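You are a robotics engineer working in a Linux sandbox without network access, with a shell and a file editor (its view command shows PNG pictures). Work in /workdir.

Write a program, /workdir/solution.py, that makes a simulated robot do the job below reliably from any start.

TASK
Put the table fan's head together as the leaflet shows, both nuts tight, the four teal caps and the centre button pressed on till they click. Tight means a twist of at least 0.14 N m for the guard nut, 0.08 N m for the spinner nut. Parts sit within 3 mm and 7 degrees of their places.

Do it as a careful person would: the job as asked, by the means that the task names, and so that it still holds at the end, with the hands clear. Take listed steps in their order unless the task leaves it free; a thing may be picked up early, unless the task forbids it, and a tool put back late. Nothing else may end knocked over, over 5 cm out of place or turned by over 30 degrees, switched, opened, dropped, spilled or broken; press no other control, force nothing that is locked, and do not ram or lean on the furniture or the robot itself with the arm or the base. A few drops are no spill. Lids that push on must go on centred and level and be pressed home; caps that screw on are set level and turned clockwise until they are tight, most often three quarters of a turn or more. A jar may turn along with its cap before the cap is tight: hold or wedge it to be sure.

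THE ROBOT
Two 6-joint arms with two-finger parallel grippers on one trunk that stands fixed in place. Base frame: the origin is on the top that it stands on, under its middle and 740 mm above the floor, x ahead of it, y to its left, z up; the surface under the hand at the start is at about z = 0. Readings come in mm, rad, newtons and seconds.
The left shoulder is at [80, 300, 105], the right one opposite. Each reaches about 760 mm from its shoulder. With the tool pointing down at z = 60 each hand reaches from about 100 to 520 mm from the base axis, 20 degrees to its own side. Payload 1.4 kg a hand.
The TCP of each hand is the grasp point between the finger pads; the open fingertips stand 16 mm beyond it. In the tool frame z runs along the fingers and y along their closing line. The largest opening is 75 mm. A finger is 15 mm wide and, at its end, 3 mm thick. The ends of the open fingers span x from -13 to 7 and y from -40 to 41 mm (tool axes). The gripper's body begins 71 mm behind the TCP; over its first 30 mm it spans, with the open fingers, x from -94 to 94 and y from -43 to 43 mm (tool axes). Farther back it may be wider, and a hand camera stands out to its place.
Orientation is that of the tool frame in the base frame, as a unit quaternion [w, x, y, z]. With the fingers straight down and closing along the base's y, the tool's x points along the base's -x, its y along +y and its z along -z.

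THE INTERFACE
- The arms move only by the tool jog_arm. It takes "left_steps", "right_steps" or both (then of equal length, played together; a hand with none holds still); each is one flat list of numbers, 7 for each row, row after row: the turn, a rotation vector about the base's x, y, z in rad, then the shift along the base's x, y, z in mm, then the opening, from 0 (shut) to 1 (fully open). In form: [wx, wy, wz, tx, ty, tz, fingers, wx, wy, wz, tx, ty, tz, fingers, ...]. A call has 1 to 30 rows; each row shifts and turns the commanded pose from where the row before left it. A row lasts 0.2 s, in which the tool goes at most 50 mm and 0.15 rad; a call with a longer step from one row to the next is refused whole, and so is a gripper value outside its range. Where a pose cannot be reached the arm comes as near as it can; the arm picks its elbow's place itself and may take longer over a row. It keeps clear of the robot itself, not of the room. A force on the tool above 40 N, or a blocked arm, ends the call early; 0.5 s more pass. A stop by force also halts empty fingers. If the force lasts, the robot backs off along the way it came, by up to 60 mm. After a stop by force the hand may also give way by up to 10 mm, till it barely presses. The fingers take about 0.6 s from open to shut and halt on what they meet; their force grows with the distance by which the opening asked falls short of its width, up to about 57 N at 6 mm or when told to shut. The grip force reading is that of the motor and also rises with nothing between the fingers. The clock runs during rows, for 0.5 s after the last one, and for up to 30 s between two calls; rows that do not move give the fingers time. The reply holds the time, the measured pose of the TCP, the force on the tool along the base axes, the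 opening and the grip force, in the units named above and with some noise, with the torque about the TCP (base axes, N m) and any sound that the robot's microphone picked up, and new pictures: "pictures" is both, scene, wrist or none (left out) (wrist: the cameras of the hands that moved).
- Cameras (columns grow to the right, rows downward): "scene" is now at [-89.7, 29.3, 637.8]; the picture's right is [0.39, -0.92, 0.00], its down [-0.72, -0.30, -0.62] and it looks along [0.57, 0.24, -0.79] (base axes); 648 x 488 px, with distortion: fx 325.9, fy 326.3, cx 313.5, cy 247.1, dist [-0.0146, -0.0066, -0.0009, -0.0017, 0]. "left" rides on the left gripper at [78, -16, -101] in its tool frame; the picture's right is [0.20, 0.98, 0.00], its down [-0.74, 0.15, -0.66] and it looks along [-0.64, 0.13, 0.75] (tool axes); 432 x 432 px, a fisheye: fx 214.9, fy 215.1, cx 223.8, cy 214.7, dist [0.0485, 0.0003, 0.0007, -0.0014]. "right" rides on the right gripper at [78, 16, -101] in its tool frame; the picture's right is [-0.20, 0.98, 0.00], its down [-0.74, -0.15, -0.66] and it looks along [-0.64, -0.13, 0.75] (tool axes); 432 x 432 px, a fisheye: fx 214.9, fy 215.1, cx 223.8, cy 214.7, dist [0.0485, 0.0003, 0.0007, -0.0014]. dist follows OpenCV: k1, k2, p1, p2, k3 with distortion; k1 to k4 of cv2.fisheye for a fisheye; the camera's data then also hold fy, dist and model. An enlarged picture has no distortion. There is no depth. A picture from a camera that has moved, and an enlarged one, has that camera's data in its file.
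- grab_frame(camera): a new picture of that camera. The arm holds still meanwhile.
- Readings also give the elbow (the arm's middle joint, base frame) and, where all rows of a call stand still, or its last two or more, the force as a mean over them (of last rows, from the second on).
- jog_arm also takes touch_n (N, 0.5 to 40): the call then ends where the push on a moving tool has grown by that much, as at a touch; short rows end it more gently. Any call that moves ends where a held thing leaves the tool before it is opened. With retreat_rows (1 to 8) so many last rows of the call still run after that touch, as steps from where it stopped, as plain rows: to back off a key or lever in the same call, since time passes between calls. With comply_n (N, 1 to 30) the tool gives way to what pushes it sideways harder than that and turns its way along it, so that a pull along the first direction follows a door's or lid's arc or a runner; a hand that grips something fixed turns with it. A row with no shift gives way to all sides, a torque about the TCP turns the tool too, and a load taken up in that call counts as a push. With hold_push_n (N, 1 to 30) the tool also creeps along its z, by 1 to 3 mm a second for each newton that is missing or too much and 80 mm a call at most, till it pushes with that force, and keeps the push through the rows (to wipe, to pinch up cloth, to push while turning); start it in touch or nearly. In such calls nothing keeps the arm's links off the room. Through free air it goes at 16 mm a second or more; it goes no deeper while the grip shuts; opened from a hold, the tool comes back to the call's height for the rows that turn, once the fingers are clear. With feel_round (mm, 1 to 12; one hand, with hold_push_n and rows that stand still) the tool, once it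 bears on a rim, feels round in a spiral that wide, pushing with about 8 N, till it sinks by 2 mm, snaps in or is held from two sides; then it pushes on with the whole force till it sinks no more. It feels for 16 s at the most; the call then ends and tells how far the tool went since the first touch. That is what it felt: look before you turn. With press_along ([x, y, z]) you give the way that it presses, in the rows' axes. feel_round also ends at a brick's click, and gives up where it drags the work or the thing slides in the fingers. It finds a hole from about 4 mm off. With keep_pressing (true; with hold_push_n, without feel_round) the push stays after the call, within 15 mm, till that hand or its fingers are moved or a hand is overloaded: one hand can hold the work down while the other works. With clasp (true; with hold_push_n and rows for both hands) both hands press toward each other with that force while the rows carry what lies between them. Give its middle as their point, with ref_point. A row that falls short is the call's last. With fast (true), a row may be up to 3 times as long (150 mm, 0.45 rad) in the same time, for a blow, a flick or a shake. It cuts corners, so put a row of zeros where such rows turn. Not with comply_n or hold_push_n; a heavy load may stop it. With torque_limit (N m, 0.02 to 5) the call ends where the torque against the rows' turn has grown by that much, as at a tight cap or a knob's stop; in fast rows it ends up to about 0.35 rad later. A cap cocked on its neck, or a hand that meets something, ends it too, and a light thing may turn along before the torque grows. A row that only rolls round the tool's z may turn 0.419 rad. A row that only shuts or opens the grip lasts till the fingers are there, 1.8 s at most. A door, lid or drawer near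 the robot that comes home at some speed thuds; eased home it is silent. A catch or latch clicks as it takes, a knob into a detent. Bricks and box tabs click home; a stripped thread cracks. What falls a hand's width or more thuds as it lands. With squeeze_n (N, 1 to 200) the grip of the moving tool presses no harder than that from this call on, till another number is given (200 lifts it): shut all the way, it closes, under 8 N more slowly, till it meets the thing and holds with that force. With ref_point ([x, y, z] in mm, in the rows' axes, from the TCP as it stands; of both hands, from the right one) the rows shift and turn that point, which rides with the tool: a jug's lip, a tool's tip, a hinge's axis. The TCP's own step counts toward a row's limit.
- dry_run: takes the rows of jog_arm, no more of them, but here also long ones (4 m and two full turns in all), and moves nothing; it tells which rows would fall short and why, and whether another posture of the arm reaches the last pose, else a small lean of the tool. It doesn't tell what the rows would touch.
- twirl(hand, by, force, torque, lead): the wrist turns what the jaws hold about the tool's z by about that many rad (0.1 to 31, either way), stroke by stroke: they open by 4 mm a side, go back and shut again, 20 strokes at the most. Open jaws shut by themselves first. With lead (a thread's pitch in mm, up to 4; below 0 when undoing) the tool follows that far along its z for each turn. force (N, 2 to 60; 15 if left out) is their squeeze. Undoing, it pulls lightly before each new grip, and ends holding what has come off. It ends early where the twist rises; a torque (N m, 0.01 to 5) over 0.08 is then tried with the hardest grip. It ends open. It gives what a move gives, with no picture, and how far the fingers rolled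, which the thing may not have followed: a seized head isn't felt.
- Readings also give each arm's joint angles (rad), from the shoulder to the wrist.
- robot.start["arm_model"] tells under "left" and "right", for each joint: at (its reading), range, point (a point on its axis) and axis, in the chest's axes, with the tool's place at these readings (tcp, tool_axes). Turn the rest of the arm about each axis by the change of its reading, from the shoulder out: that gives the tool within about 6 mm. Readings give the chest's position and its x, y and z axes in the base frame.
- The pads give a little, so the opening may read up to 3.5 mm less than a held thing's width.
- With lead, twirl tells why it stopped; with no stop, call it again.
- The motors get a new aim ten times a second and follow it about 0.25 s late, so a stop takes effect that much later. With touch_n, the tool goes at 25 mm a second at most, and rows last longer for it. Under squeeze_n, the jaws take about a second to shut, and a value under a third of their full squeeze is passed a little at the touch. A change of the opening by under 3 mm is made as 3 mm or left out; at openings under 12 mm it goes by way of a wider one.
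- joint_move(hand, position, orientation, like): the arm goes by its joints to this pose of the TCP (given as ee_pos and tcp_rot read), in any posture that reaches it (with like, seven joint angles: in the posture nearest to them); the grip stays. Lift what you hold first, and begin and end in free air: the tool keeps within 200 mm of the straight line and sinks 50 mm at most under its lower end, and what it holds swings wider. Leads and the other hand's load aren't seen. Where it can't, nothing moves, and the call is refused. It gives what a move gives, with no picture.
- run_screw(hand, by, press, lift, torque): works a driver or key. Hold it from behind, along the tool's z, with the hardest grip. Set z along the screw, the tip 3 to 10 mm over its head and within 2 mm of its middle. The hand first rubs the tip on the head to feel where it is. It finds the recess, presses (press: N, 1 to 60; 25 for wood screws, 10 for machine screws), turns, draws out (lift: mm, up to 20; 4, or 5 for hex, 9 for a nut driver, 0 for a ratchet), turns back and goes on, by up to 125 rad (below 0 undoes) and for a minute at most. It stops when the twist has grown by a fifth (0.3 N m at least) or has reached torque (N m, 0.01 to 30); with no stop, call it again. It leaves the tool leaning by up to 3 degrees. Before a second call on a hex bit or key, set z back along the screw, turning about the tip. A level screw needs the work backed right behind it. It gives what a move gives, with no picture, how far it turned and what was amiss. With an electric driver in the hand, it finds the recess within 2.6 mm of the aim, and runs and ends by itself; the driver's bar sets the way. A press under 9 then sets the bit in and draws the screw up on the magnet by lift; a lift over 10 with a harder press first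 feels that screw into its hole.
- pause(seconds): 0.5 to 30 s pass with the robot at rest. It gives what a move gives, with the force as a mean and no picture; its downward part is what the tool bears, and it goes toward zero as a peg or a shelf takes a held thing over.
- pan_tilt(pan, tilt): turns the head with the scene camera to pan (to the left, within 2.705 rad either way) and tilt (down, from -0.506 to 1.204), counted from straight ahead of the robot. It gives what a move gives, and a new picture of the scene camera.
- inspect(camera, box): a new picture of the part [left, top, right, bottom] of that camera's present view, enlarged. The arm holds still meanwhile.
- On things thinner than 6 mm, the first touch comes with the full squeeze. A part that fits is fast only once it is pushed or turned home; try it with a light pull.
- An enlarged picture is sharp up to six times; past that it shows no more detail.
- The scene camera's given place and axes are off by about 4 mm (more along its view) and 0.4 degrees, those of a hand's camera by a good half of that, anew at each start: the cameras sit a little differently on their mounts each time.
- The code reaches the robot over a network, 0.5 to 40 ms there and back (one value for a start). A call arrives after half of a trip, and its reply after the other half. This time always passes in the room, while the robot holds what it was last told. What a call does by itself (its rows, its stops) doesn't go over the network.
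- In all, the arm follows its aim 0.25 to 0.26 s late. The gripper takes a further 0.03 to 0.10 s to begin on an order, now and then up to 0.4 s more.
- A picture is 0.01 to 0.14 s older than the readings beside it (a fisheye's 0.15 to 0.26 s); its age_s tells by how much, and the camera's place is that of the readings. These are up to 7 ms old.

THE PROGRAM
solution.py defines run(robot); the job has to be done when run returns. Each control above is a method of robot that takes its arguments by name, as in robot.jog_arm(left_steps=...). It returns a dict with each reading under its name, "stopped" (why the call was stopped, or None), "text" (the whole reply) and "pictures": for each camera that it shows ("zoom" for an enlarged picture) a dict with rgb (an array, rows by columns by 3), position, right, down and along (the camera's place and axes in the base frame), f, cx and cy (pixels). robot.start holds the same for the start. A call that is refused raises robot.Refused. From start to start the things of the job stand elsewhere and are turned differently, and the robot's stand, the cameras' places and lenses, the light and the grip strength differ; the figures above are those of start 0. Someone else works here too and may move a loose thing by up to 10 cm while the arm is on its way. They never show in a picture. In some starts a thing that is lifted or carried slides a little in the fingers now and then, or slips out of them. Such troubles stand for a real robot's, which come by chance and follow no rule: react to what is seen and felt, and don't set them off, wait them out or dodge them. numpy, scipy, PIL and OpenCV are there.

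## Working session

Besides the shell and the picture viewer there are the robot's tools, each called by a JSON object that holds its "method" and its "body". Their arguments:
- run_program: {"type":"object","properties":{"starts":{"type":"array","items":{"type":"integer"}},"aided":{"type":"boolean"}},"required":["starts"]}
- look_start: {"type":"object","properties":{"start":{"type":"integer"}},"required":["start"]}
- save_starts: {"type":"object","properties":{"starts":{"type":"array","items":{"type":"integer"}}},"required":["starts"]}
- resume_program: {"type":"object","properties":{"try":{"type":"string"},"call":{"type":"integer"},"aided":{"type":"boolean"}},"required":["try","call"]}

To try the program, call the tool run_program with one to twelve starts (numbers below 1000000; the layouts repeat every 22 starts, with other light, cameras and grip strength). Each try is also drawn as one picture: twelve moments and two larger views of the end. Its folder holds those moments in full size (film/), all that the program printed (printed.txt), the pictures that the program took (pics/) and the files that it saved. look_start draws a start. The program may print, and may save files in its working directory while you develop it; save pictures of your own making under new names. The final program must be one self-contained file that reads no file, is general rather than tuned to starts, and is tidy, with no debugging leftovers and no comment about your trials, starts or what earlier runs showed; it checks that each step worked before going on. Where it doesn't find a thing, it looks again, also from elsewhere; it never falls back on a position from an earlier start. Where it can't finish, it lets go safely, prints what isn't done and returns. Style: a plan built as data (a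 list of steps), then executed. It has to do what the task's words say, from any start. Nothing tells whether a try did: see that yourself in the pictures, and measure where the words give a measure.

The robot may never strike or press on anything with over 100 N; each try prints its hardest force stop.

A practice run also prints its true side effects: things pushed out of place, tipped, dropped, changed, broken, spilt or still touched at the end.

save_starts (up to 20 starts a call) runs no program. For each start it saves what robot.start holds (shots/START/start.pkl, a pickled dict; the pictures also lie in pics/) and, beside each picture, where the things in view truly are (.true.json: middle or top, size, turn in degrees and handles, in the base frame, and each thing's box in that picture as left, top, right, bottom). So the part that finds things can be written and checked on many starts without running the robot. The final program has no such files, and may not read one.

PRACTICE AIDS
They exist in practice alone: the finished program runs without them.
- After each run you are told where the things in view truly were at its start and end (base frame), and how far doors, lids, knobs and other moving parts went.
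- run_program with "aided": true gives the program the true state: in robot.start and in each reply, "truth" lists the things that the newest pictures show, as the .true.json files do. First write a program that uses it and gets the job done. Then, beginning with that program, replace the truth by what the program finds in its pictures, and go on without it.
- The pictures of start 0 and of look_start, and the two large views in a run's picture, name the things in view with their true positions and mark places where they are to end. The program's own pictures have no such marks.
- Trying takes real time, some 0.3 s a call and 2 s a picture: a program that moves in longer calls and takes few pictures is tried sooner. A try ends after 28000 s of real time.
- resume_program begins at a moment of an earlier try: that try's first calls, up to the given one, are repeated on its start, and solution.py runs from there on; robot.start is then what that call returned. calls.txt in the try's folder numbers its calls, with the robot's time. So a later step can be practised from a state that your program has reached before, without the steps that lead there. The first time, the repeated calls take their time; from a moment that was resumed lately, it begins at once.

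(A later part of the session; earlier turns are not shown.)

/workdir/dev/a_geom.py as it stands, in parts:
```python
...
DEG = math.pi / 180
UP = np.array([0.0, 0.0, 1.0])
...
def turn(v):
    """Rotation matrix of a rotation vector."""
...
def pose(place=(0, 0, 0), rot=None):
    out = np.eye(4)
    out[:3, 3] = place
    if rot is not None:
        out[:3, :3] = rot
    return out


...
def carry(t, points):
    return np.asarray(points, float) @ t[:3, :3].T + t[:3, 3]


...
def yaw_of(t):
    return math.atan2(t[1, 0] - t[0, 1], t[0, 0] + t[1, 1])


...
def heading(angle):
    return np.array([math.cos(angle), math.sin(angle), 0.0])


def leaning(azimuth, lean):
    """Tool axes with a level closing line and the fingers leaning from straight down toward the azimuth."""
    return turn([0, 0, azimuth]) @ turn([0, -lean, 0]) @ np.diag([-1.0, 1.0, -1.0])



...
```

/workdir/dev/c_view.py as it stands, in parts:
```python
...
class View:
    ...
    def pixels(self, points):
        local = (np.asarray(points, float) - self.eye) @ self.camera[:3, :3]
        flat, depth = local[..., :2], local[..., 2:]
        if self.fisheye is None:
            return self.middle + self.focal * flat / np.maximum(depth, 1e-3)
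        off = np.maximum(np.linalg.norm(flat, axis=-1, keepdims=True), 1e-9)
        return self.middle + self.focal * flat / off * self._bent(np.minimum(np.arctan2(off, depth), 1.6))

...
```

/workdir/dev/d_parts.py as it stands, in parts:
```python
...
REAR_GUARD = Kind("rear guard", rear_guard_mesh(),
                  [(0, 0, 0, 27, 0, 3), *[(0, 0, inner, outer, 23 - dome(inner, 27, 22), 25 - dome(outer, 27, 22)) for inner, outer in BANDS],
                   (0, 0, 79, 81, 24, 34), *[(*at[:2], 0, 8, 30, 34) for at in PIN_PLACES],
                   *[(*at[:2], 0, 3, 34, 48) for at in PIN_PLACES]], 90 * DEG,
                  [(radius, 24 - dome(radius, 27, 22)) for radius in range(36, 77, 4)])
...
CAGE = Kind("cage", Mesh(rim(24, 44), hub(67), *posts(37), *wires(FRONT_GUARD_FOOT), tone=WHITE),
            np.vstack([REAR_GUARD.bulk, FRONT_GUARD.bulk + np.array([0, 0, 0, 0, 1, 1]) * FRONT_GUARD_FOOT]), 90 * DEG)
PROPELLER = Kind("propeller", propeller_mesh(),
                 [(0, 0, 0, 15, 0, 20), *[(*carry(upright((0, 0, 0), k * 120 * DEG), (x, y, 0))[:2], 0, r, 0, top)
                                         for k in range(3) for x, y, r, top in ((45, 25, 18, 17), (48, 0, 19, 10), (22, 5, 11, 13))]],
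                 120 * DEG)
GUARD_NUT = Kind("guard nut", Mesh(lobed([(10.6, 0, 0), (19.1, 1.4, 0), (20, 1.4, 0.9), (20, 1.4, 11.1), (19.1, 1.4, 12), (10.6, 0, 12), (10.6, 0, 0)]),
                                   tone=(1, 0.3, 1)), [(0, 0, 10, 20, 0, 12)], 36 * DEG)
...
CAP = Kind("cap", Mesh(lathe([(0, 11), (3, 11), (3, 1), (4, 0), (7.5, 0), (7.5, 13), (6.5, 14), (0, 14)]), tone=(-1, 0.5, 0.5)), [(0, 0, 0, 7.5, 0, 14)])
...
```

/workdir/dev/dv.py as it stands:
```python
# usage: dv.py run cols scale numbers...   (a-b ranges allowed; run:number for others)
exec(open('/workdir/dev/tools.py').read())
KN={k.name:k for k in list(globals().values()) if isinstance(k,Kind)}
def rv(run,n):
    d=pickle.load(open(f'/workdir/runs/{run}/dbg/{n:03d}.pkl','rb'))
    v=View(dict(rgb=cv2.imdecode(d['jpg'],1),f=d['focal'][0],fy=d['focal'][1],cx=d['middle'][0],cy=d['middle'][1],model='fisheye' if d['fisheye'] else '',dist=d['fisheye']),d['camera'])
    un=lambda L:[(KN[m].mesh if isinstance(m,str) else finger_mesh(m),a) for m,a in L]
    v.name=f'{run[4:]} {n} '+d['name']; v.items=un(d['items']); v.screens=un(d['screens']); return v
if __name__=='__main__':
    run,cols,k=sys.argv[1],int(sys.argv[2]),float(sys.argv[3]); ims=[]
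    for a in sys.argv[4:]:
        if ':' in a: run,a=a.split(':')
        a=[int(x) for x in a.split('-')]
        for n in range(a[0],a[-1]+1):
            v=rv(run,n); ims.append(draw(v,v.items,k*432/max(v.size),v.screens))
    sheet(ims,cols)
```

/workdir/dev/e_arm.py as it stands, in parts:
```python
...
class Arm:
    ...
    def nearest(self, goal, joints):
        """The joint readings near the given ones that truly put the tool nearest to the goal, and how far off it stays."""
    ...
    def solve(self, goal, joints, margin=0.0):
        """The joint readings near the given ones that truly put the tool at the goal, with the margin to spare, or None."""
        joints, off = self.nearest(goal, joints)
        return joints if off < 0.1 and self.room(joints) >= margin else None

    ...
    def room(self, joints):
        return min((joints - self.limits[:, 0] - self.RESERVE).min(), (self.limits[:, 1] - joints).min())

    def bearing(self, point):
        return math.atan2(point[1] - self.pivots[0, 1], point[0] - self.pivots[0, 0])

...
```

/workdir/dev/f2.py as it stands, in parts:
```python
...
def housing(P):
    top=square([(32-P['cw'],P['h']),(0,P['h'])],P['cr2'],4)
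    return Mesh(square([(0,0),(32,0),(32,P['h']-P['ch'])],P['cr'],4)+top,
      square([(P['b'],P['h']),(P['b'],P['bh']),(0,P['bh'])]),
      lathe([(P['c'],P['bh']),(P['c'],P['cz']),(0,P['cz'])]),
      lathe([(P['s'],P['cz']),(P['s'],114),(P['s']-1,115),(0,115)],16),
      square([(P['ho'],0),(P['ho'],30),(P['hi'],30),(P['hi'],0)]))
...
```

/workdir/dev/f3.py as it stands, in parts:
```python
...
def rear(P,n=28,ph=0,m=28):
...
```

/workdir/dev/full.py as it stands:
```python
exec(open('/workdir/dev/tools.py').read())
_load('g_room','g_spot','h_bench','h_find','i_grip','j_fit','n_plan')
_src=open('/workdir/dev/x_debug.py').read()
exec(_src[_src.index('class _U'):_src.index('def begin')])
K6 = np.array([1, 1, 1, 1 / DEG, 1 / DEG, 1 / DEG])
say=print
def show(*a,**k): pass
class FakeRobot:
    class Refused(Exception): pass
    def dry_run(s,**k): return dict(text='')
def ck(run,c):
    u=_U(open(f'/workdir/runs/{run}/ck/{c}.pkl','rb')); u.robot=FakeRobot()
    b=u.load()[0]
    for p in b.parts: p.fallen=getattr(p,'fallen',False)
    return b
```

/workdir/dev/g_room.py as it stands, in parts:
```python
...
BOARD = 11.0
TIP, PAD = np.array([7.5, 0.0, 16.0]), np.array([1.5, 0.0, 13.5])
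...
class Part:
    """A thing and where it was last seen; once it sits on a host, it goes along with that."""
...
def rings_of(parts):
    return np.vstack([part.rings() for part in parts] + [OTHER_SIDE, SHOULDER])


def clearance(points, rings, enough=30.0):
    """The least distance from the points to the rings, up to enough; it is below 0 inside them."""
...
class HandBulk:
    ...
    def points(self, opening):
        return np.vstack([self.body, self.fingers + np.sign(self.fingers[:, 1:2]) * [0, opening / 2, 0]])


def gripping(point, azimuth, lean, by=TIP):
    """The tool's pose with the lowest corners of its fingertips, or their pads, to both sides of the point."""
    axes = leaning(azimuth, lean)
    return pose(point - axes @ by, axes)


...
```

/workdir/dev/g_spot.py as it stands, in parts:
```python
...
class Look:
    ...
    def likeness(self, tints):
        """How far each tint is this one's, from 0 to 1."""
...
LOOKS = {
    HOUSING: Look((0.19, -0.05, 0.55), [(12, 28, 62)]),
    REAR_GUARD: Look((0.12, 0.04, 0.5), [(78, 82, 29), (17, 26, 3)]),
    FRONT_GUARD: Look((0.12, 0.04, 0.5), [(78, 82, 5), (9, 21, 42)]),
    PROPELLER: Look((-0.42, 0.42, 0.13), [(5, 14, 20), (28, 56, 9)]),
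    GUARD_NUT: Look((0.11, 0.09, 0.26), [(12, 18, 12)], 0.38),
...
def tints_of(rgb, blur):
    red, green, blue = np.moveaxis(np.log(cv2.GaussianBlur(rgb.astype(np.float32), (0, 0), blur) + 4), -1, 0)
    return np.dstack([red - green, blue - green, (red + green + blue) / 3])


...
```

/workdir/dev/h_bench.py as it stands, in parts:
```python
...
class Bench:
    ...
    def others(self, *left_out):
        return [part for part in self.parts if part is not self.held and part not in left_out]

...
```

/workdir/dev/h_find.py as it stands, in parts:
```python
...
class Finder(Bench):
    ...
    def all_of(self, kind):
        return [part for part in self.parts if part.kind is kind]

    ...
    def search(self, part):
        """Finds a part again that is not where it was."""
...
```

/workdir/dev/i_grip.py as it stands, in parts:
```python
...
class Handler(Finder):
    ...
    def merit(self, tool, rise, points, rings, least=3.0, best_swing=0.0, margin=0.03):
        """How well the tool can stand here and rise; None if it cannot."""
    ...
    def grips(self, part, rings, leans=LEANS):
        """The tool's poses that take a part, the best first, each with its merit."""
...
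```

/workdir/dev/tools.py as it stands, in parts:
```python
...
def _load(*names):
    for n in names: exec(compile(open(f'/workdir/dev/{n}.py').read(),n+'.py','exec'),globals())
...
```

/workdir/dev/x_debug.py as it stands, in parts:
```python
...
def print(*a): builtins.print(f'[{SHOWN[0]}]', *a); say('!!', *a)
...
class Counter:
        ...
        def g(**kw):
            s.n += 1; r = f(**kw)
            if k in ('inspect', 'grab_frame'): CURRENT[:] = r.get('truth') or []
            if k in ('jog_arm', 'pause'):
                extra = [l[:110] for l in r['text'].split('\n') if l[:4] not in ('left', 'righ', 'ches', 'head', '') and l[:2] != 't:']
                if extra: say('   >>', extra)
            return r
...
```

```bash
cd /workdir/dev; cat tools.py | head -30; cat > w1.py <<'EOF'
import sys,glob
sys.argv=['x']
__name__='m'
exec(open('/workdir/dev/dv.py').read())
_load('g_room','g_spot')
def like(view,kind,at):
    tints=tints_of(view.rgb,1.5)
    mask=np.zeros(view.rgb.shape[:2],np.uint8)
    cv2.fillConvexPoly(mask,cv2.convexHull(view.pixels(carry(at,kind.mesh.points)).astype(np.int32)),1)
    if mask.sum()<10: return 0,0,0
    rel=tints[mask>0]-np.median(tints[mask==0],0)
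    return LOOKS[kind].likeness(rel).mean(), np.median(rel,0)
for run in sorted(glob.glob('/workdir/runs/0[45]*')):
    for f in sorted(glob.glob(run+'/dbg/*.pkl')):
        if int(run.split('/')[-1][:3])<49: continue
        d=pickle.load(open(f,'rb'))
        if d['name'].startswith('fallen'):
            v=rv(run.split('/')[-1],int(f[-7:-4]))
            kind=KN[d['items'][0][0]]
            l=like(v,kind,v.items[0][1])
            print(v.name, f'like {l[0]:.2f}', np.round(l[1],2))
EOF
python w1.py | sort -k4,5 -s | awk '{print}' | cut -c1-100 > /tmp/like.txt; wc -l /tmp/like.txt; python - <<'EOF'
import re,collections
D=collections.defaultdict(list)
for l in open('/tmp/like.txt'):
    m=re.match(r'(\S+) (\d+) fallen (.*) q([\d.]+) n(\d+) like ([\d.]+)',l)
    if m: D[m[3]].append((float(m[6]),float(m[4]),m[1][5:]+':'+m[2]))
for k,v in D.items():
    print(k,' '.join(f'{a:.2f}/{q:.2f}'+(f'({n})' if a<0.35 and q>0.35 else '') for a,q,n in sorted(v)))
EOF
```

```text
import sys,json,glob,pickle,os
def _load(*names):
    for n in names: exec(compile(open(f'/workdir/dev/{n}.py').read(),n+'.py','exec'),globals())
_load('a_geom','b_mesh','c_view','d_parts','e_arm','f_hand')
np.set_printoptions(precision=2,suppress=True,linewidth=170)
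def load_view(path):
    c=json.load(open(path[:-4]+'.json')); c['rgb']=cv2.imread(path)[...,::-1].copy()
    R=Rotation.from_matrix(np.array([c['right'],c['down'],c['along']]).T).as_matrix()
    v=View(c,pose(c['position'],R)); v.name=os.path.basename(path)[:-4]; return v
def draw(view,items,k=2,screens=(),gain=1.3):
    im=cv2.resize(np.clip(view.rgb[...,::-1]*gain,0,255).astype(np.uint8),None,fx=k,fy=k,interpolation=cv2.INTER_CUBIC)
    for (mesh,at),col in zip(items,[(0,0,255),(0,255,255),(255,0,255),(255,255,0)]*9):
        c=Contour(view,mesh,at,screens,4.0)
        for u in (c.pixels+0.5)*k-0.5: cv2.circle(im,tuple(np.rint(u*16).astype(int)),14,col,-1,cv2.LINE_AA,4)
    cv2.putText(im,getattr(view,'name',''),(4,16),0,0.55,(255,255,0),1)
    return im
def sheet(ims,cols,path='/workdir/pics/m.png'):
    h=max(i.shape[0] for i in ims); w=max(i.shape[1] for i in ims)
    W=np.zeros((h*((len(ims)+cols-1)//cols),w*cols,3),np.uint8)
    for i,im in enumerate(ims): W[(i//cols)*h:(i//cols)*h+im.shape[0],(i%cols)*w:(i%cols)*w+im.shape[1]]=im
    cv2.imwrite(path,W)
def dimfit(views,ats,build,P,free,reaches=(8,6,4,3,2,2),sig=None):
    """joint fit of per-view poses and shape parameters"""
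    P=dict(P); ats=list(ats); P0=dict(P); nf=len(free)
    for reach in reaches:
        mesh=build(P); F=[]
        for v,at in zip(views,ats):
            c=Contour(v,mesh,at,(),3.0); off,cl=nearest_edges(v,c,reach); F.append((c,(c.pixels*c.normals).sum(1)+off,cl))
        def miss(mesh,ats):
            out=[]
185 /tmp/like.txt
button 0.14/0.96(85:277) 0.18/0.76(53:19) 0.18/0.97(71:277) 0.20/0.98(85:275) 0.21/0.97(71:275) 0.23/0.70(55:30) 0.31/0.96(68:270) 0.32/0.80(55:26) 0.33/0.44(55:40) 0.33/0.93(74:257) 0.38/0.90 0.39/0.94 0.41/0.86 0.42/0.74 0.44/0.75 0.45/0.87 0.46/0.55 0.46/0.80 0.46/0.97 0.51/0.83 0.52/0.69 0.52/0.75 0.55/0.70 0.56/0.81 0.57/0.81 0.58/0.81 0.58/0.82 0.58/0.95 0.59/0.77 0.60/0.95 0.61/0.71 0.63/0.91 0.63/0.97 0.64/0.70 0.66/0.96 0.67/0.91 0.71/0.96 0.74/0.96 0.78/0.35 0.78/0.89 0.79/0.95 0.80/0.88 0.82/0.88 0.82/0.92 0.83/0.94 0.86/0.93 0.87/0.87
cap 0.02/0.70(67:222) 0.03/0.77(55:9) 0.06/0.57(16:12) 0.07/0.74(55:7) 0.11/0.90(68:207) 0.13/0.87(74:198) 0.22/0.79(53:47) 0.23/0.85(71:218) 0.23/0.91(74:196) 0.28/0.71(16:18) 0.32/0.79(53:40) 0.34/0.91(74:205) 0.35/0.89 0.35/0.91 0.36/0.90 0.36/0.92 0.36/0.97 0.37/0.95 0.37/0.96 0.39/0.73 0.40/0.75 0.42/0.78 0.42/0.97 0.43/0.94 0.43/0.96 0.43/0.97 0.44/0.78 0.45/0.92 0.46/0.93 0.46/0.98 0.47/0.84 0.48/0.78 0.50/0.97 0.51/0.66 0.51/0.94 0.54/0.92 0.60/0.88 0.61/0.91 0.63/0.92 0.64/0.91 0.67/0.84 0.67/0.89 0.68/0.55 0.70/0.93 0.71/0.87 0.72/0.73 0.72/0.88 0.74/0.94 0.76/0.85 0.77/0.90 0.77/0.94 0.80/0.95 0.85/0.90 0.85/0.96
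guard nut 0.31/0.57(68:99) 0.32/0.57(67:90) 0.33/0.59(72:97) 0.34/0.56(74:93) 0.35/0.58 0.36/0.61 0.38/0.55 0.39/0.57 0.43/0.71 0.43/0.72 0.44/0.69 0.45/0.72 0.46/0.68 0.47/0.71 0.48/0.63 0.48/0.73 0.52/0.64 0.53/0.59 0.53/0.63 0.54/0.56 0.54/0.59 0.54/0.60 0.55/0.56 0.55/0.59 0.55/0.60 0.55/0.61 0.55/0.61 0.68/0.68 0.68/0.71 0.70/0.67 0.70/0.68 0.73/0.71 0.73/0.71
spacer 0.01/0.33 0.01/0.48(81:125) 0.02/0.33 0.02/0.59(81:120) 0.06/0.13 0.26/0.70(47:46) 0.27/0.90(85:139) 0.28/0.90(67:132) 0.34/0.91(85:137) 0.39/0.90 0.40/0.87 0.40/0.91 0.43/0.89 0.45/0.84 0.46/0.85 0.46/0.85 0.46/0.89 0.46/0.91 0.47/0.87 0.49/0.76 0.55/0.78 0.56/0.74 0.58/0.73 0.59/0.78 0.60/0.94 0.62/0.86 0.64/0.76
spinner nut 0.00/0.07 0.37/0.74 0.41/0.81 0.42/0.84 0.51/0.81 0.51/0.83 0.56/0.84 0.56/0.87 0.57/0.78 0.61/0.84 0.62/0.88 0.64/0.79 0.68/0.72 0.72/0.73 0.75/0.86 0.75/0.88 0.76/0.78 0.76/0.86 0.77/0.42 0.77/0.80 0.77/0.81 0.78/0.68 0.80/0.86 0.88/0.91
```

```bash
cd /workdir; grep -E 'start55 (9|7) |start16 12 |start68 207|start74 198|start85 277|start53 19 |start71 277|start67 222|start81 12' /tmp/like.txt; ls -d runs/0{49,50}*; python dev/dv.py 050_start55 4 0.75 7 9 050_start16:12 051_start68:207 051_start74:198 051_start85:277 050_start53:19 051_start67:222
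```

```text
start53 19 fallen button q0.76 n307 like 0.18 [ 0.34 -0.71 -0.6 ]
start85 277 fallen button q0.96 n277 like 0.14 [ 0.26 -0.42  0.19]
start71 277 fallen button q0.97 n280 like 0.18 [ 0.29 -0.42  0.25]
start16 12 fallen cap q0.57 n188 like 0.06 [-0.58 -0.05 -1.01]
start67 222 fallen cap q0.70 n37 like 0.02 [-0.   -0.1  -0.16]
start55 7 fallen cap q0.74 n176 like 0.07 [-0.77  0.01 -1.2 ]
start55 9 fallen cap q0.77 n212 like 0.03 [-0.66 -0.01 -1.18]
start74 198 fallen cap q0.87 n249 like 0.13 [-0.65  0.   -0.89]
start68 207 fallen cap q0.90 n241 like 0.11 [-0.47 -0.01 -0.84]
start81 122 fallen spacer q0.33 n85 like 0.02 [ 0.36 -0.29 -0.36]
start81 125 fallen spacer q0.48 n82 like 0.01 [ 0.35 -0.28 -0.21]
start81 120 fallen spacer q0.59 n81 like 0.02 [ 0.36 -0.27 -0.3 ]
runs/049_start16
runs/049_start2
runs/049_start47
runs/049_start53
runs/049_start55
runs/050_start16
runs/050_start47
runs/050_start53
runs/050_start55
```

View /workdir/pics/m.png

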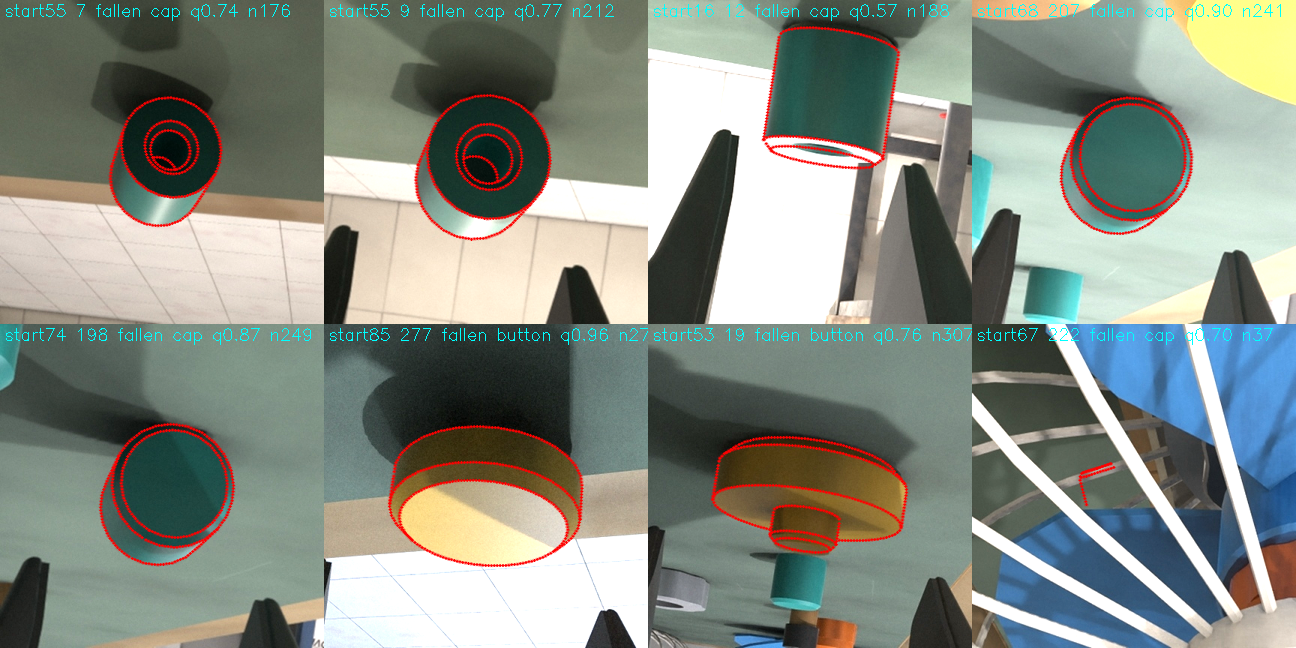

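```bash
cd /workdir; python - <<'EOF'
import re,collections,numpy as np
T={'guard nut':(0.11,0.09),'spinner nut':(0.72,-0.62),'button':(0.36,-0.73),'cap':(-0.62,0.06),'spacer':(0.12,0.08)}
D=collections.defaultdict(list)
for l in open('/tmp/like.txt'):
    m=re.match(r'(\S+) (\d+) fallen (.*) q([\d.]+) n(\d+) like ([\d.]+) \[(.*)\]',l)
    if m:
        t=np.array([float(x) for x in m[7].split()]); o=np.array(T[m[3]])
        D[m[3]].append((np.linalg.norm(t[:2]-o)/(0.2+0.5*np.linalg.norm(o)),float(m[4]),m[1][5:]+':'+m[2]))
for k,v in D.items():
    print(k,' '.join(f'{a:.2f}/{q:.2f}({n})' for a,q,n in sorted(v)[-7:]))
EOF
cat > dev/w2.py <<'EOF'
exec(open('/workdir/dev/full.py').read())
b=ck('051_start72',415); p=b.all_of(PROPELLER)[0]; print(p.at, b.housing.place, b.arm.fix, b.arm.limits)
rings=rings_of(b.others(p)); pts=b.bulk.points(44)
for z in (9,11,13,15,17):
  for lean in (52,55,56.3,57.5,59,61,63,65):
    out=[]
    for d in np.arange(-15,25,1.0):
        point=carry(p.at,(0,0,z))+d*heading(b.arm.bearing(p.place)); best=None
        for sw in (0,):
            tool=gripping(point,b.arm.bearing(point)+sw*DEG,lean*DEG)
            j,off=b.arm.nearest(tool,b.arm.home)
            there=carry(tool,pts); low=there[np.linalg.norm(there-carry(tool,TIP),axis=1)>60,2].min()-BOARD
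            if off<0.1: out.append((d,j[2],b.arm.room(j),low,j))
    ok=[o for o in out if o[2]>=-0.17]
    print(z,lean,'max d',ok[-1][:4] if ok else None,'abs',out[-1][0] if out else None, out[-1][4] if out else None)
EOF
python dev/w2.py | sed 's/np.float64//g' | cut -c1-200
```

```text
button 0.33/0.55(55:37) 0.42/0.90(68:266) 0.51/0.98(85:275) 0.52/0.97(71:277) 0.54/0.96(85:277) 0.56/0.70(55:30) 0.56/0.97(71:275)
cap 0.49/0.97(83:215) 0.51/0.91(83:208) 0.53/0.93(74:203) 0.53/0.78(53:45) 0.53/0.96(77:219) 0.57/0.94(83:206) 1.25/0.70(67:222)
guard nut 0.07/0.63(72:93) 0.07/0.67(71:97) 0.07/0.68(71:105) 0.07/0.73(77:100) 0.08/0.71(71:107) 0.08/0.71(71:99) 0.08/0.58(66:95)
spacer 0.26/0.91(85:137) 0.27/0.90(85:139) 0.49/0.13(47:44) 1.51/0.33(85:133) 1.56/0.59(81:120) 1.57/0.48(81:125) 1.62/0.33(81:122)
spinner nut 0.18/0.72(47:28) 0.19/0.78(47:31) 0.19/0.84(69:140) 0.20/0.83(66:180) 0.27/0.79(47:7) 0.27/0.84(47:18) 1.41/0.07(16:32)
[[  0.51  -0.86   0.   769.39]
 [  0.86   0.51   0.   265.43]
 [  0.     0.     1.    11.24]
 [  0.     0.     0.     1.  ]] [525.27  98.69  11.  ] [ -0.02  -0.01  -0.03  -0.04  -0.07  -0.14   0.     0.     0.     0.     0.     0.     6.8  -33.39 -13.12   0.01  -0.01   0.13  -2.81  -1.03  -1.
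 [-1.54  2.06]
 [ 0.3   3.05]
 [-1.54  1.54]
 [ 0.03  3.11]
 [-2.06  2.06]]
9 52 max d None abs None None
9 55 max d ((-9.0), (0.423859633980968), (-0.126140366019032), (4.362545776149712)) abs -8.0 [0.06 1.31 0.37 0.57 1.63 0.15]
9 56.3 max d ((-4.0), (0.42745430803244666), (-0.12254569196755333), (0.7698892641866166)) abs -3.0 [0.06 1.31 0.37 0.54 1.63 0.15]
9 57.5 max d ((1.0), (0.407074620528024), (-0.14292537947197598), (-2.542579029528902)) abs 2.0 [0.06 1.34 0.33 0.53 1.63 0.15]
9 59 max d ((7.0), (0.382428100070566), (-0.167571899929434), (-6.675723770129618)) abs 7.0 [0.06 1.32 0.38 0.47 1.63 0.15]
9 61 max d ((14.0), (0.39511557404579556), (-0.15488442595420443), (-12.169122374173732)) abs 15.0 [0.06 1.38 0.31 0.46 1.63 0.15]
9 63 max d ((21.0), (0.3892828322509485), (-0.16071716774905148), (-17.636431841688037)) abs 22.0 [0.06 1.39 0.3  0.42 1.63 0.15]
9 65 max d ((24.0), (0.5307779356100606), (-0.019222064389939397), (-23.070991098260755)) abs 24.0 [0.06 1.29 0.53 0.25 1.63 0.15]
11 52 max d None abs None None
11 55 max d ((-9.0), (0.40111614021710135), (-0.14888385978289864), (6.362545776149712)) abs -8.0 [0.06 1.32 0.32 0.6  1.63 0.15]
11 56.3 max d ((-4.0), (0.40620577424180404), (-0.14379422575819595), (2.7698892641866166)) abs -3.0 [0.06 1.33 0.33 0.56 1.63 0.15]
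11 57.5 max d ((1.0), (0.3836028369264856), (-0.16639716307351438), (-0.5425790295289019)) abs 1.0 [0.06 1.31 0.38 0.51 1.63 0.15]
11 59 max d ((6.0), (0.4175990955674417), (-0.1324009044325583), (-4.675723770129618)) abs 7.0 [0.06 1.33 0.35 0.49 1.63 0.15]
11 61 max d ((13.0), (0.4290642213791911), (-0.1209357786208089), (-10.169122374173732)) abs 14.0 [0.06 1.34 0.37 0.43 1.63 0.15]
11 63 max d ((20.0), (0.4251629239657344), (-0.12483707603426558), (-15.636431841688037)) abs 21.0 [0.06 1.35 0.37 0.39 1.63 0.15]
11 65 max d ((24.0), (0.5217582379860431), (-0.02824176201395684), (-21.070991098260755)) abs 24.0 [0.06 1.29 0.52 0.26 1.63 0.15]
13 52 max d None abs None None
13 55 max d ((-10.0), (0.42864557501190625), (-0.12135442498809373), (8.362545776149712)) abs -9.0 [0.06 1.29 0.37 0.58 1.63 0.15]
13 56.3 max d ((-4.0), (0.3809317045149308), (-0.1690682954850692), (4.769889264186617)) abs -4.0 [0.06 1.3  0.38 0.54 1.63 0.15]
13 57.5 max d ((0.0), (0.4157134948006257), (-0.1342865051993743), (1.457420970471098)) abs 1.0 [0.06 1.32 0.35 0.53 1.63 0.15]
13 59 max d ((6.0), (0.3966142092239653), (-0.1533857907760347), (-2.6757237701296184)) abs 7.0 [0.06 1.35 0.31 0.52 1.63 0.15]
13 61 max d ((13.0), (0.4099543807861323), (-0.1400456192138677), (-8.169122374173732)) abs 14.0 [0.06 1.35 0.34 0.45 1.63 0.15]
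13 63 max d ((20.0), (0.4078533362654494), (-0.1421466637345506), (-13.636431841688037)) abs 21.0 [0.06 1.37 0.34 0.4  1.63 0.15]
13 65 max d ((24.0), (0.5121772361248145), (-0.03782276387518552), (-19.070991098260755)) abs 24.0 [0.06 1.29 0.51 0.27 1.63 0.15]
15 52 max d None abs None None
15 55 max d ((-10.0), (0.4057689187094989), (-0.1442310812905011), (10.362545776149712)) abs -9.0 [0.06 1.31 0.33 0.6  1.63 0.15]
15 56.3 max d ((-5.0), (0.4124500741880133), (-0.13754992581198666), (6.769889264186617)) abs -4.0 [0.06 1.31 0.35 0.57 1.63 0.15]
15 57.5 max d ((0.0), (0.39269711572414073), (-0.15730288427585926), (3.457420970471098)) abs 1.0 [0.06 1.34 0.3  0.56 1.63 0.15]
15 59 max d ((5.0), (0.4268200198868087), (-0.12317998011319131), (-0.6757237701296184)) abs 6.0 [0.06 1.32 0.37 0.49 1.63 0.15]
15 61 max d ((13.0), (0.3883873823809162), (-0.1616126176190838), (-6.169122374173732)) abs 13.0 [0.06 1.32 0.39 0.43 1.63 0.15]
15 63 max d ((20.0), (0.3876785241345058), (-0.16232147586549417), (-11.636431841688037)) abs 20.0 [0.06 1.34 0.39 0.38 1.63 0.15]
15 65 max d ((24.0), (0.5019694469647216), (-0.04803055303527842), (-17.070991098260755)) abs 24.0 [0.06 1.29 0.5  0.28 1.63 0.15]
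17 52 max d None abs None None
17 55 max d ((-11.0), (0.43177692536158), (-0.11822307463841997), (12.362545776149712)) abs -10.0 [0.06 1.28 0.38 0.58 1.63 0.15]
17 56.3 max d ((-5.0), (0.3873361990670195), (-0.1626638009329805), (8.769889264186617)) abs -5.0 [0.06 1.29 0.39 0.55 1.63 0.15]
17 57.5 max d ((-1.0), (0.42233167637897345), (-0.12766832362102654), (5.457420970471098)) abs 0.0 [0.06 1.31 0.36 0.53 1.63 0.15]
17 59 max d ((5.0), (0.40620696022345), (-0.14379303977655), (1.3242762298703816)) abs 6.0 [0.06 1.33 0.33 0.51 1.63 0.15]
17 61 max d ((12.0), (0.4225152439707453), (-0.1274847560292547), (-4.169122374173732)) abs 13.0 [0.06 1.33 0.36 0.45 1.63 0.15]
17 63 max d ((19.0), (0.42268452924285144), (-0.12731547075714855), (-9.636431841688037)) abs 20.0 [0.06 1.34 0.36 0.4  1.63 0.15]
17 65 max d ((24.0), (0.491053741302303), (-0.058946258697696985), (-15.070991098260755)) abs 24.0 [0.06 1.3  0.49 0.29 1.63 0.15]
```

```bash
cd /workdir; cat dev/a_geom.py | sed -n 1,99p | grep -A8 'def leaning\|def heading\|def turn(\|def upright'; cat > dev/w3.py <<'EOF'
exec(open('/workdir/dev/full.py').read())
b=ck('051_start79',220); H=b.housing; rear=b.all_of(REAR_GUARD)[0]; print(H.place, yaw_of(H.at)/DEG, b.all_of(GUARD_NUT)[0].place-H.place)
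rear.kind=CAGE
rings=rings_of([H,rear]); pts=b.bulk.points(0)
def press(point,rolls):
    best=None
    for roll in rolls:
        for sw in range(-105,106,15):
            for lean in (-34,-25,0,25,37,45,52,58):
                axes=leaning(b.arm.bearing(point)+sw*DEG,lean*DEG)@turn([0,0,roll*DEG])
                tool=pose(point-axes@np.array([1.5,0,16]),axes)
                there=carry(tool,pts)
                low=there[np.linalg.norm(there-point,axis=1)>60,2].min()-BOARD
                room=min(low,clearance(there,rings,12))
                if room>3 and (best is None or room>best[0]+1) and b.arm.solve(tool,b.arm.home,0.0) is not None: best=(room,sw,lean,roll)
    return best
for ang in range(0,360,30):
    row=[]
    for name,f in (('cap',lambda p:b.grips(Part(CAP,pose(p)),rings)),('nut',lambda p:b.grips(Part(GUARD_NUT,pose(p)),rings)),('press',lambda p:press(p+13*UP,[0])),('rolled',lambda p:press(p+13*UP,[-90,-45,45,90]))):
        least=None
        for r in range(150,54,-10):
            if (w:=f(H.place+r*heading(ang*DEG))): least=(r,w[1:] if name in('press','rolled') else '')
            elif least: break
        row.append(f'{name} {least}')
    print(ang,' | '.join(row),flush=True)
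EOF
time python dev/w3.py
```

```text
def turn(v):
    """Rotation matrix of a rotation vector."""
    angle = math.sqrt(v[0] ** 2 + v[1] ** 2 + v[2] ** 2)
    if angle < 1e-12:
        return np.eye(3)
    k = skew(v) / angle
    return np.eye(3) + math.sin(angle) * k + (1 - math.cos(angle)) * k @ k


--
def upright(place, yaw=0.0):
    return pose(place, turn([0, 0, yaw]))


def inverse(t):
    return pose(-t[:3, :3].T @ t[:3, 3], t[:3, :3].T)


def carry(t, points):
--
def heading(angle):
    return np.array([math.cos(angle), math.sin(angle), 0.0])


def leaning(azimuth, lean):
    """Tool axes with a level closing line and the fingers leaning from straight down toward the azimuth."""
    return turn([0, 0, azimuth]) @ turn([0, -lean, 0]) @ np.diag([-1.0, 1.0, -1.0])



def rotation_of(axes):
    """The rotation nearest to the one whose x, y and z axes are listed."""
    return Rotation.from_matrix(np.array(axes, float).T).as_matrix()
[501.81  98.05  11.  ] -0.20953619802853765 [-25.05  74.44   0.35]
0 cap None | nut None | press (150, (-45, 52, 0)) | rolled (150, (-45, 58, -45))
30 cap (130, '') | nut (150, '') | press (120, (-60, 52, 0)) | rolled (70, (-60, 58, -90))
60 cap (100, '') | nut (110, '') | press (70, (105, -34, 0)) | rolled (60, (-60, 58, -90))
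90 cap (90, '') | nut (90, '') | press (60, (90, -34, 0)) | rolled (60, (-75, 52, -90))
120 cap (100, '') | nut (100, '') | press (70, (105, -34, 0)) | rolled (70, (-75, 52, -90))
150 cap (100, '') | nut (100, '') | press (90, (15, 52, 0)) | rolled (60, (30, 58, -90))
180 cap (90, '') | nut (90, '') | press (80, (-105, -34, 0)) | rolled (60, (15, 58, -90))
210 cap (100, '') | nut (100, '') | press (90, (45, 52, 0)) | rolled (70, (30, 52, -90))
240 cap None | nut None | press (110, (45, 52, 0)) | rolled (150, (-15, 52, 45))
270 cap None | nut None | press None | rolled None
300 cap None | nut None | press None | rolled None
330 cap None | nut None | press None | rolled None
real	5m28.817s
user	4m52.890s
sys	0m35.480s
```

```bash
cd /workdir; python - <<'EOF'
import re,glob
n=0
for f in sorted(glob.glob('runs/0[45]*/log.txt')):
    run=f.split('/')[1]
    if int(run[:3]) not in (46,47,48,51): continue
    n+=1
    step='';way=None;bad=False;out=[]
    L=[l for l in open(f) if 'stops so far' not in l]
    for i,l in enumerate(L):
        m=re.search(r'== (.*) call',l)
        if m:
            if m[1]!=step: bad=False
            step=m[1]
        if '!!' in l or 'DROP' in l or ' put t' in l: bad=True
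        m=re.search(r'way merit.*\[(.*)\]$',l)
        if m: way=m[1]
        m=re.search(r' lying (.*?) ([\d.]+) \d+ \[(.*?)\] \[(.*?)\]',l)
        if m and step not in('find the parts',) and not bad and way:
            q=float(m[2]); g=[float(x) for x in m[4].split()]
            w=[float(x) for x in way.split()]; p=[float(x) for x in m[3].split()]
            d=((w[0]-p[0])**2+(w[1]-p[1])**2)**.5
            if q>0.45 and d>15 and 'guard' not in m[1][-5:] or q>0.45 and 'guard' in m[1][-5:] and (g[0]**2+g[1]**2)**.5>12 :
                out.append(f'{step}: {m[1]} ({w[0]:.0f},{w[1]:.0f})->({p[0]:.0f},{p[1]:.0f}) {d:.0f}'); way=None
    if out: print(run,' | '.join(out))
print(n)
EOF
```

```text
051_start66 press cap 3 on: cap (342,219)->(263,163) 97
051_start79 start the guard nut: guard nut (470,260)->(477,172) 88
48
```

```bash
cd /workdir; python - <<'EOF'
import re,glob
for f in sorted(glob.glob('runs/0[345]*/log.txt')):
    run=f.split('/')[1]
    if int(run[:3]) not in (38,46,47,48,51): continue
    step='';bad=False;out=[];way=''
    L=[l for l in open(f) if 'stops so far' not in l]
    for i,l in enumerate(L):
        m=re.search(r'== (.*) call',l)
        if m:
            if m[1]!=step: bad=False
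            step=m[1]
        if '!!' in l or 'DROP' in l or ' put t' in l: bad=True
        m=re.search(r'way merit.*\[(.*)\]$',l)
        if m: way=m[1]
        if '] spot ' in l and step!='find the parts' and not bad:
            out.append(f'{step}: way {way} | {L[i-1].strip()[6:60]} | {l.strip()[6:]}'); bad=True
    if out: print(run,'\n    '.join(out))
EOF
```

```text
046_start3 press cap 4 on: way  |  lying cap 0.03 189 [415.05 205.08 9.55] [-14.59 -6.11 | spot cap 0.96 [370.00 168.00 11.00]
046_start8 press cap 3 on: way  |  lying cap 0.12 149 [359.63 197.87 12.47] [15.31 -6.84 | spot cap 0.97 [394.00 254.00 11.00]
047_start13 press the centre button on: way  |  lying button 0.17 241 [197.72 307.83 9.46] [-0.23 -6. | spot button 0.51 [197.96 314.54 11.00]
048_start23 press the centre button on: way  |  lying button 0.14 226 [234.20 257.42 13.40] [12.74 -2 | spot button 0.97 [182.00 196.00 11.00]
048_start28 start the guard nut: way  | lying guard nut 0.06 313 [508.64 255.45 14.05] [20.48  | pot guard nut 0.87 [418.00 254.00 11.00]
048_start45 start the guard nut: way  | lying guard nut 0.04 347 [424.34 246.64 12.53] [14.52  | pot guard nut 0.94 [500.00 204.00 11.00]
048_start48 start the spinner nut: way  |  lying spinner nut 0.09 266 [362.32 167.46 12.63] [13. | spot spinner nut 0.95 [354.00 236.00 11.00]
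051_start66 press cap 3 on: way 342.22 219.02 21.17 |  lying cap 0.08 142 [365.14 206.00 13.96] [22.92 -13.0 | spot cap 0.98 [262.00 162.00 11.00]
051_start79 start the guard nut: way 470.27 260.39 15.07 |  lying guard nut 0.04 316 [492.82 250.05 13.29] [22.55 | spot guard nut 0.95 [476.00 172.00 11.00]
```

```bash
cd /workdir; cat > dev/w3.py <<'EOF'
exec(open('/workdir/dev/full.py').read())
b=ck('051_start79',220); H=b.housing; rear=b.all_of(REAR_GUARD)[0]
rear.kind=CAGE
rings=rings_of([H,rear]); P={w:b.bulk.points(w) for w in (0,24,50)}
def ok(point,w,rolls,leans,by,sws=range(-150,151,15)):
    for roll in rolls:
        for lean in leans:
            for sw in sws:
                axes=leaning(b.arm.bearing(point)+sw*DEG,lean*DEG)@turn([0,0,roll*DEG])
                tool=pose(point-axes@by,axes)
                there=carry(tool,P[w])
                if there[np.linalg.norm(there-point,axis=1)>60,2].min()-BOARD>3 and clearance(there,rings,4)>3 and b.arm.solve(tool,b.arm.home,-0.1) is not None: return (sw,lean,roll)
L=(-37,-34,-28,-20,0,30,41,47,52)
for ang in range(-30,241,30):
    row=[]
    for name,f in (('cap',lambda p:ok(p+10*UP,24,[0],L,PAD)),('nut',lambda p:ok(p+7*UP,50,[0],L,PAD)),('press',lambda p:ok(p+13*UP,0,[0],L,PAD)),('rolled',lambda p:ok(p+13*UP,0,[-90,90,-60,60],(45,52,58),PAD,range(-105,106,15)))):
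        least=None
        for r in range(55,200,10):
            if (w:=f(H.place+r*heading(ang*DEG))): least=(r,w); break
        row.append(f'{name} {least}')
    print(ang,' | '.join(row),flush=True)
EOF
time python dev/w3.py
```

```text
-30 cap None | nut None | press None | rolled None
0 cap (145, (-45, 47, 0)) | nut (145, (-45, 47, 0)) | press (145, (-45, 47, 0)) | rolled None
30 cap (105, (120, -37, 0)) | nut (95, (120, -37, 0)) | press (105, (120, -37, 0)) | rolled (75, (-60, 58, -90))
60 cap (65, (105, -37, 0)) | nut (65, (105, -37, 0)) | press (75, (105, -37, 0)) | rolled (65, (-60, 52, -90))
90 cap (55, (105, -37, 0)) | nut (65, (90, -37, 0)) | press (55, (90, -37, 0)) | rolled (55, (-75, 52, -90))
120 cap (65, (105, -37, 0)) | nut (65, (105, -37, 0)) | press (75, (90, -37, 0)) | rolled (65, (-45, 45, -90))
150 cap (85, (120, -37, 0)) | nut (85, (-120, -37, 0)) | press (75, (120, -37, 0)) | rolled (65, (0, 52, -90))
180 cap (65, (-120, -37, 0)) | nut (75, (-120, -37, 0)) | press (65, (-120, -37, 0)) | rolled (55, (30, 52, -90))
210 cap (75, (-120, -37, 0)) | nut (65, (-120, -37, 0)) | press (75, (-120, -37, 0)) | rolled (65, (30, 52, -90))
240 cap None | nut None | press (115, (45, 47, 0)) | rolled (75, (15, 58, 90))
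real	1m17.910s
user	1m7.324s
sys	0m5.426s
```

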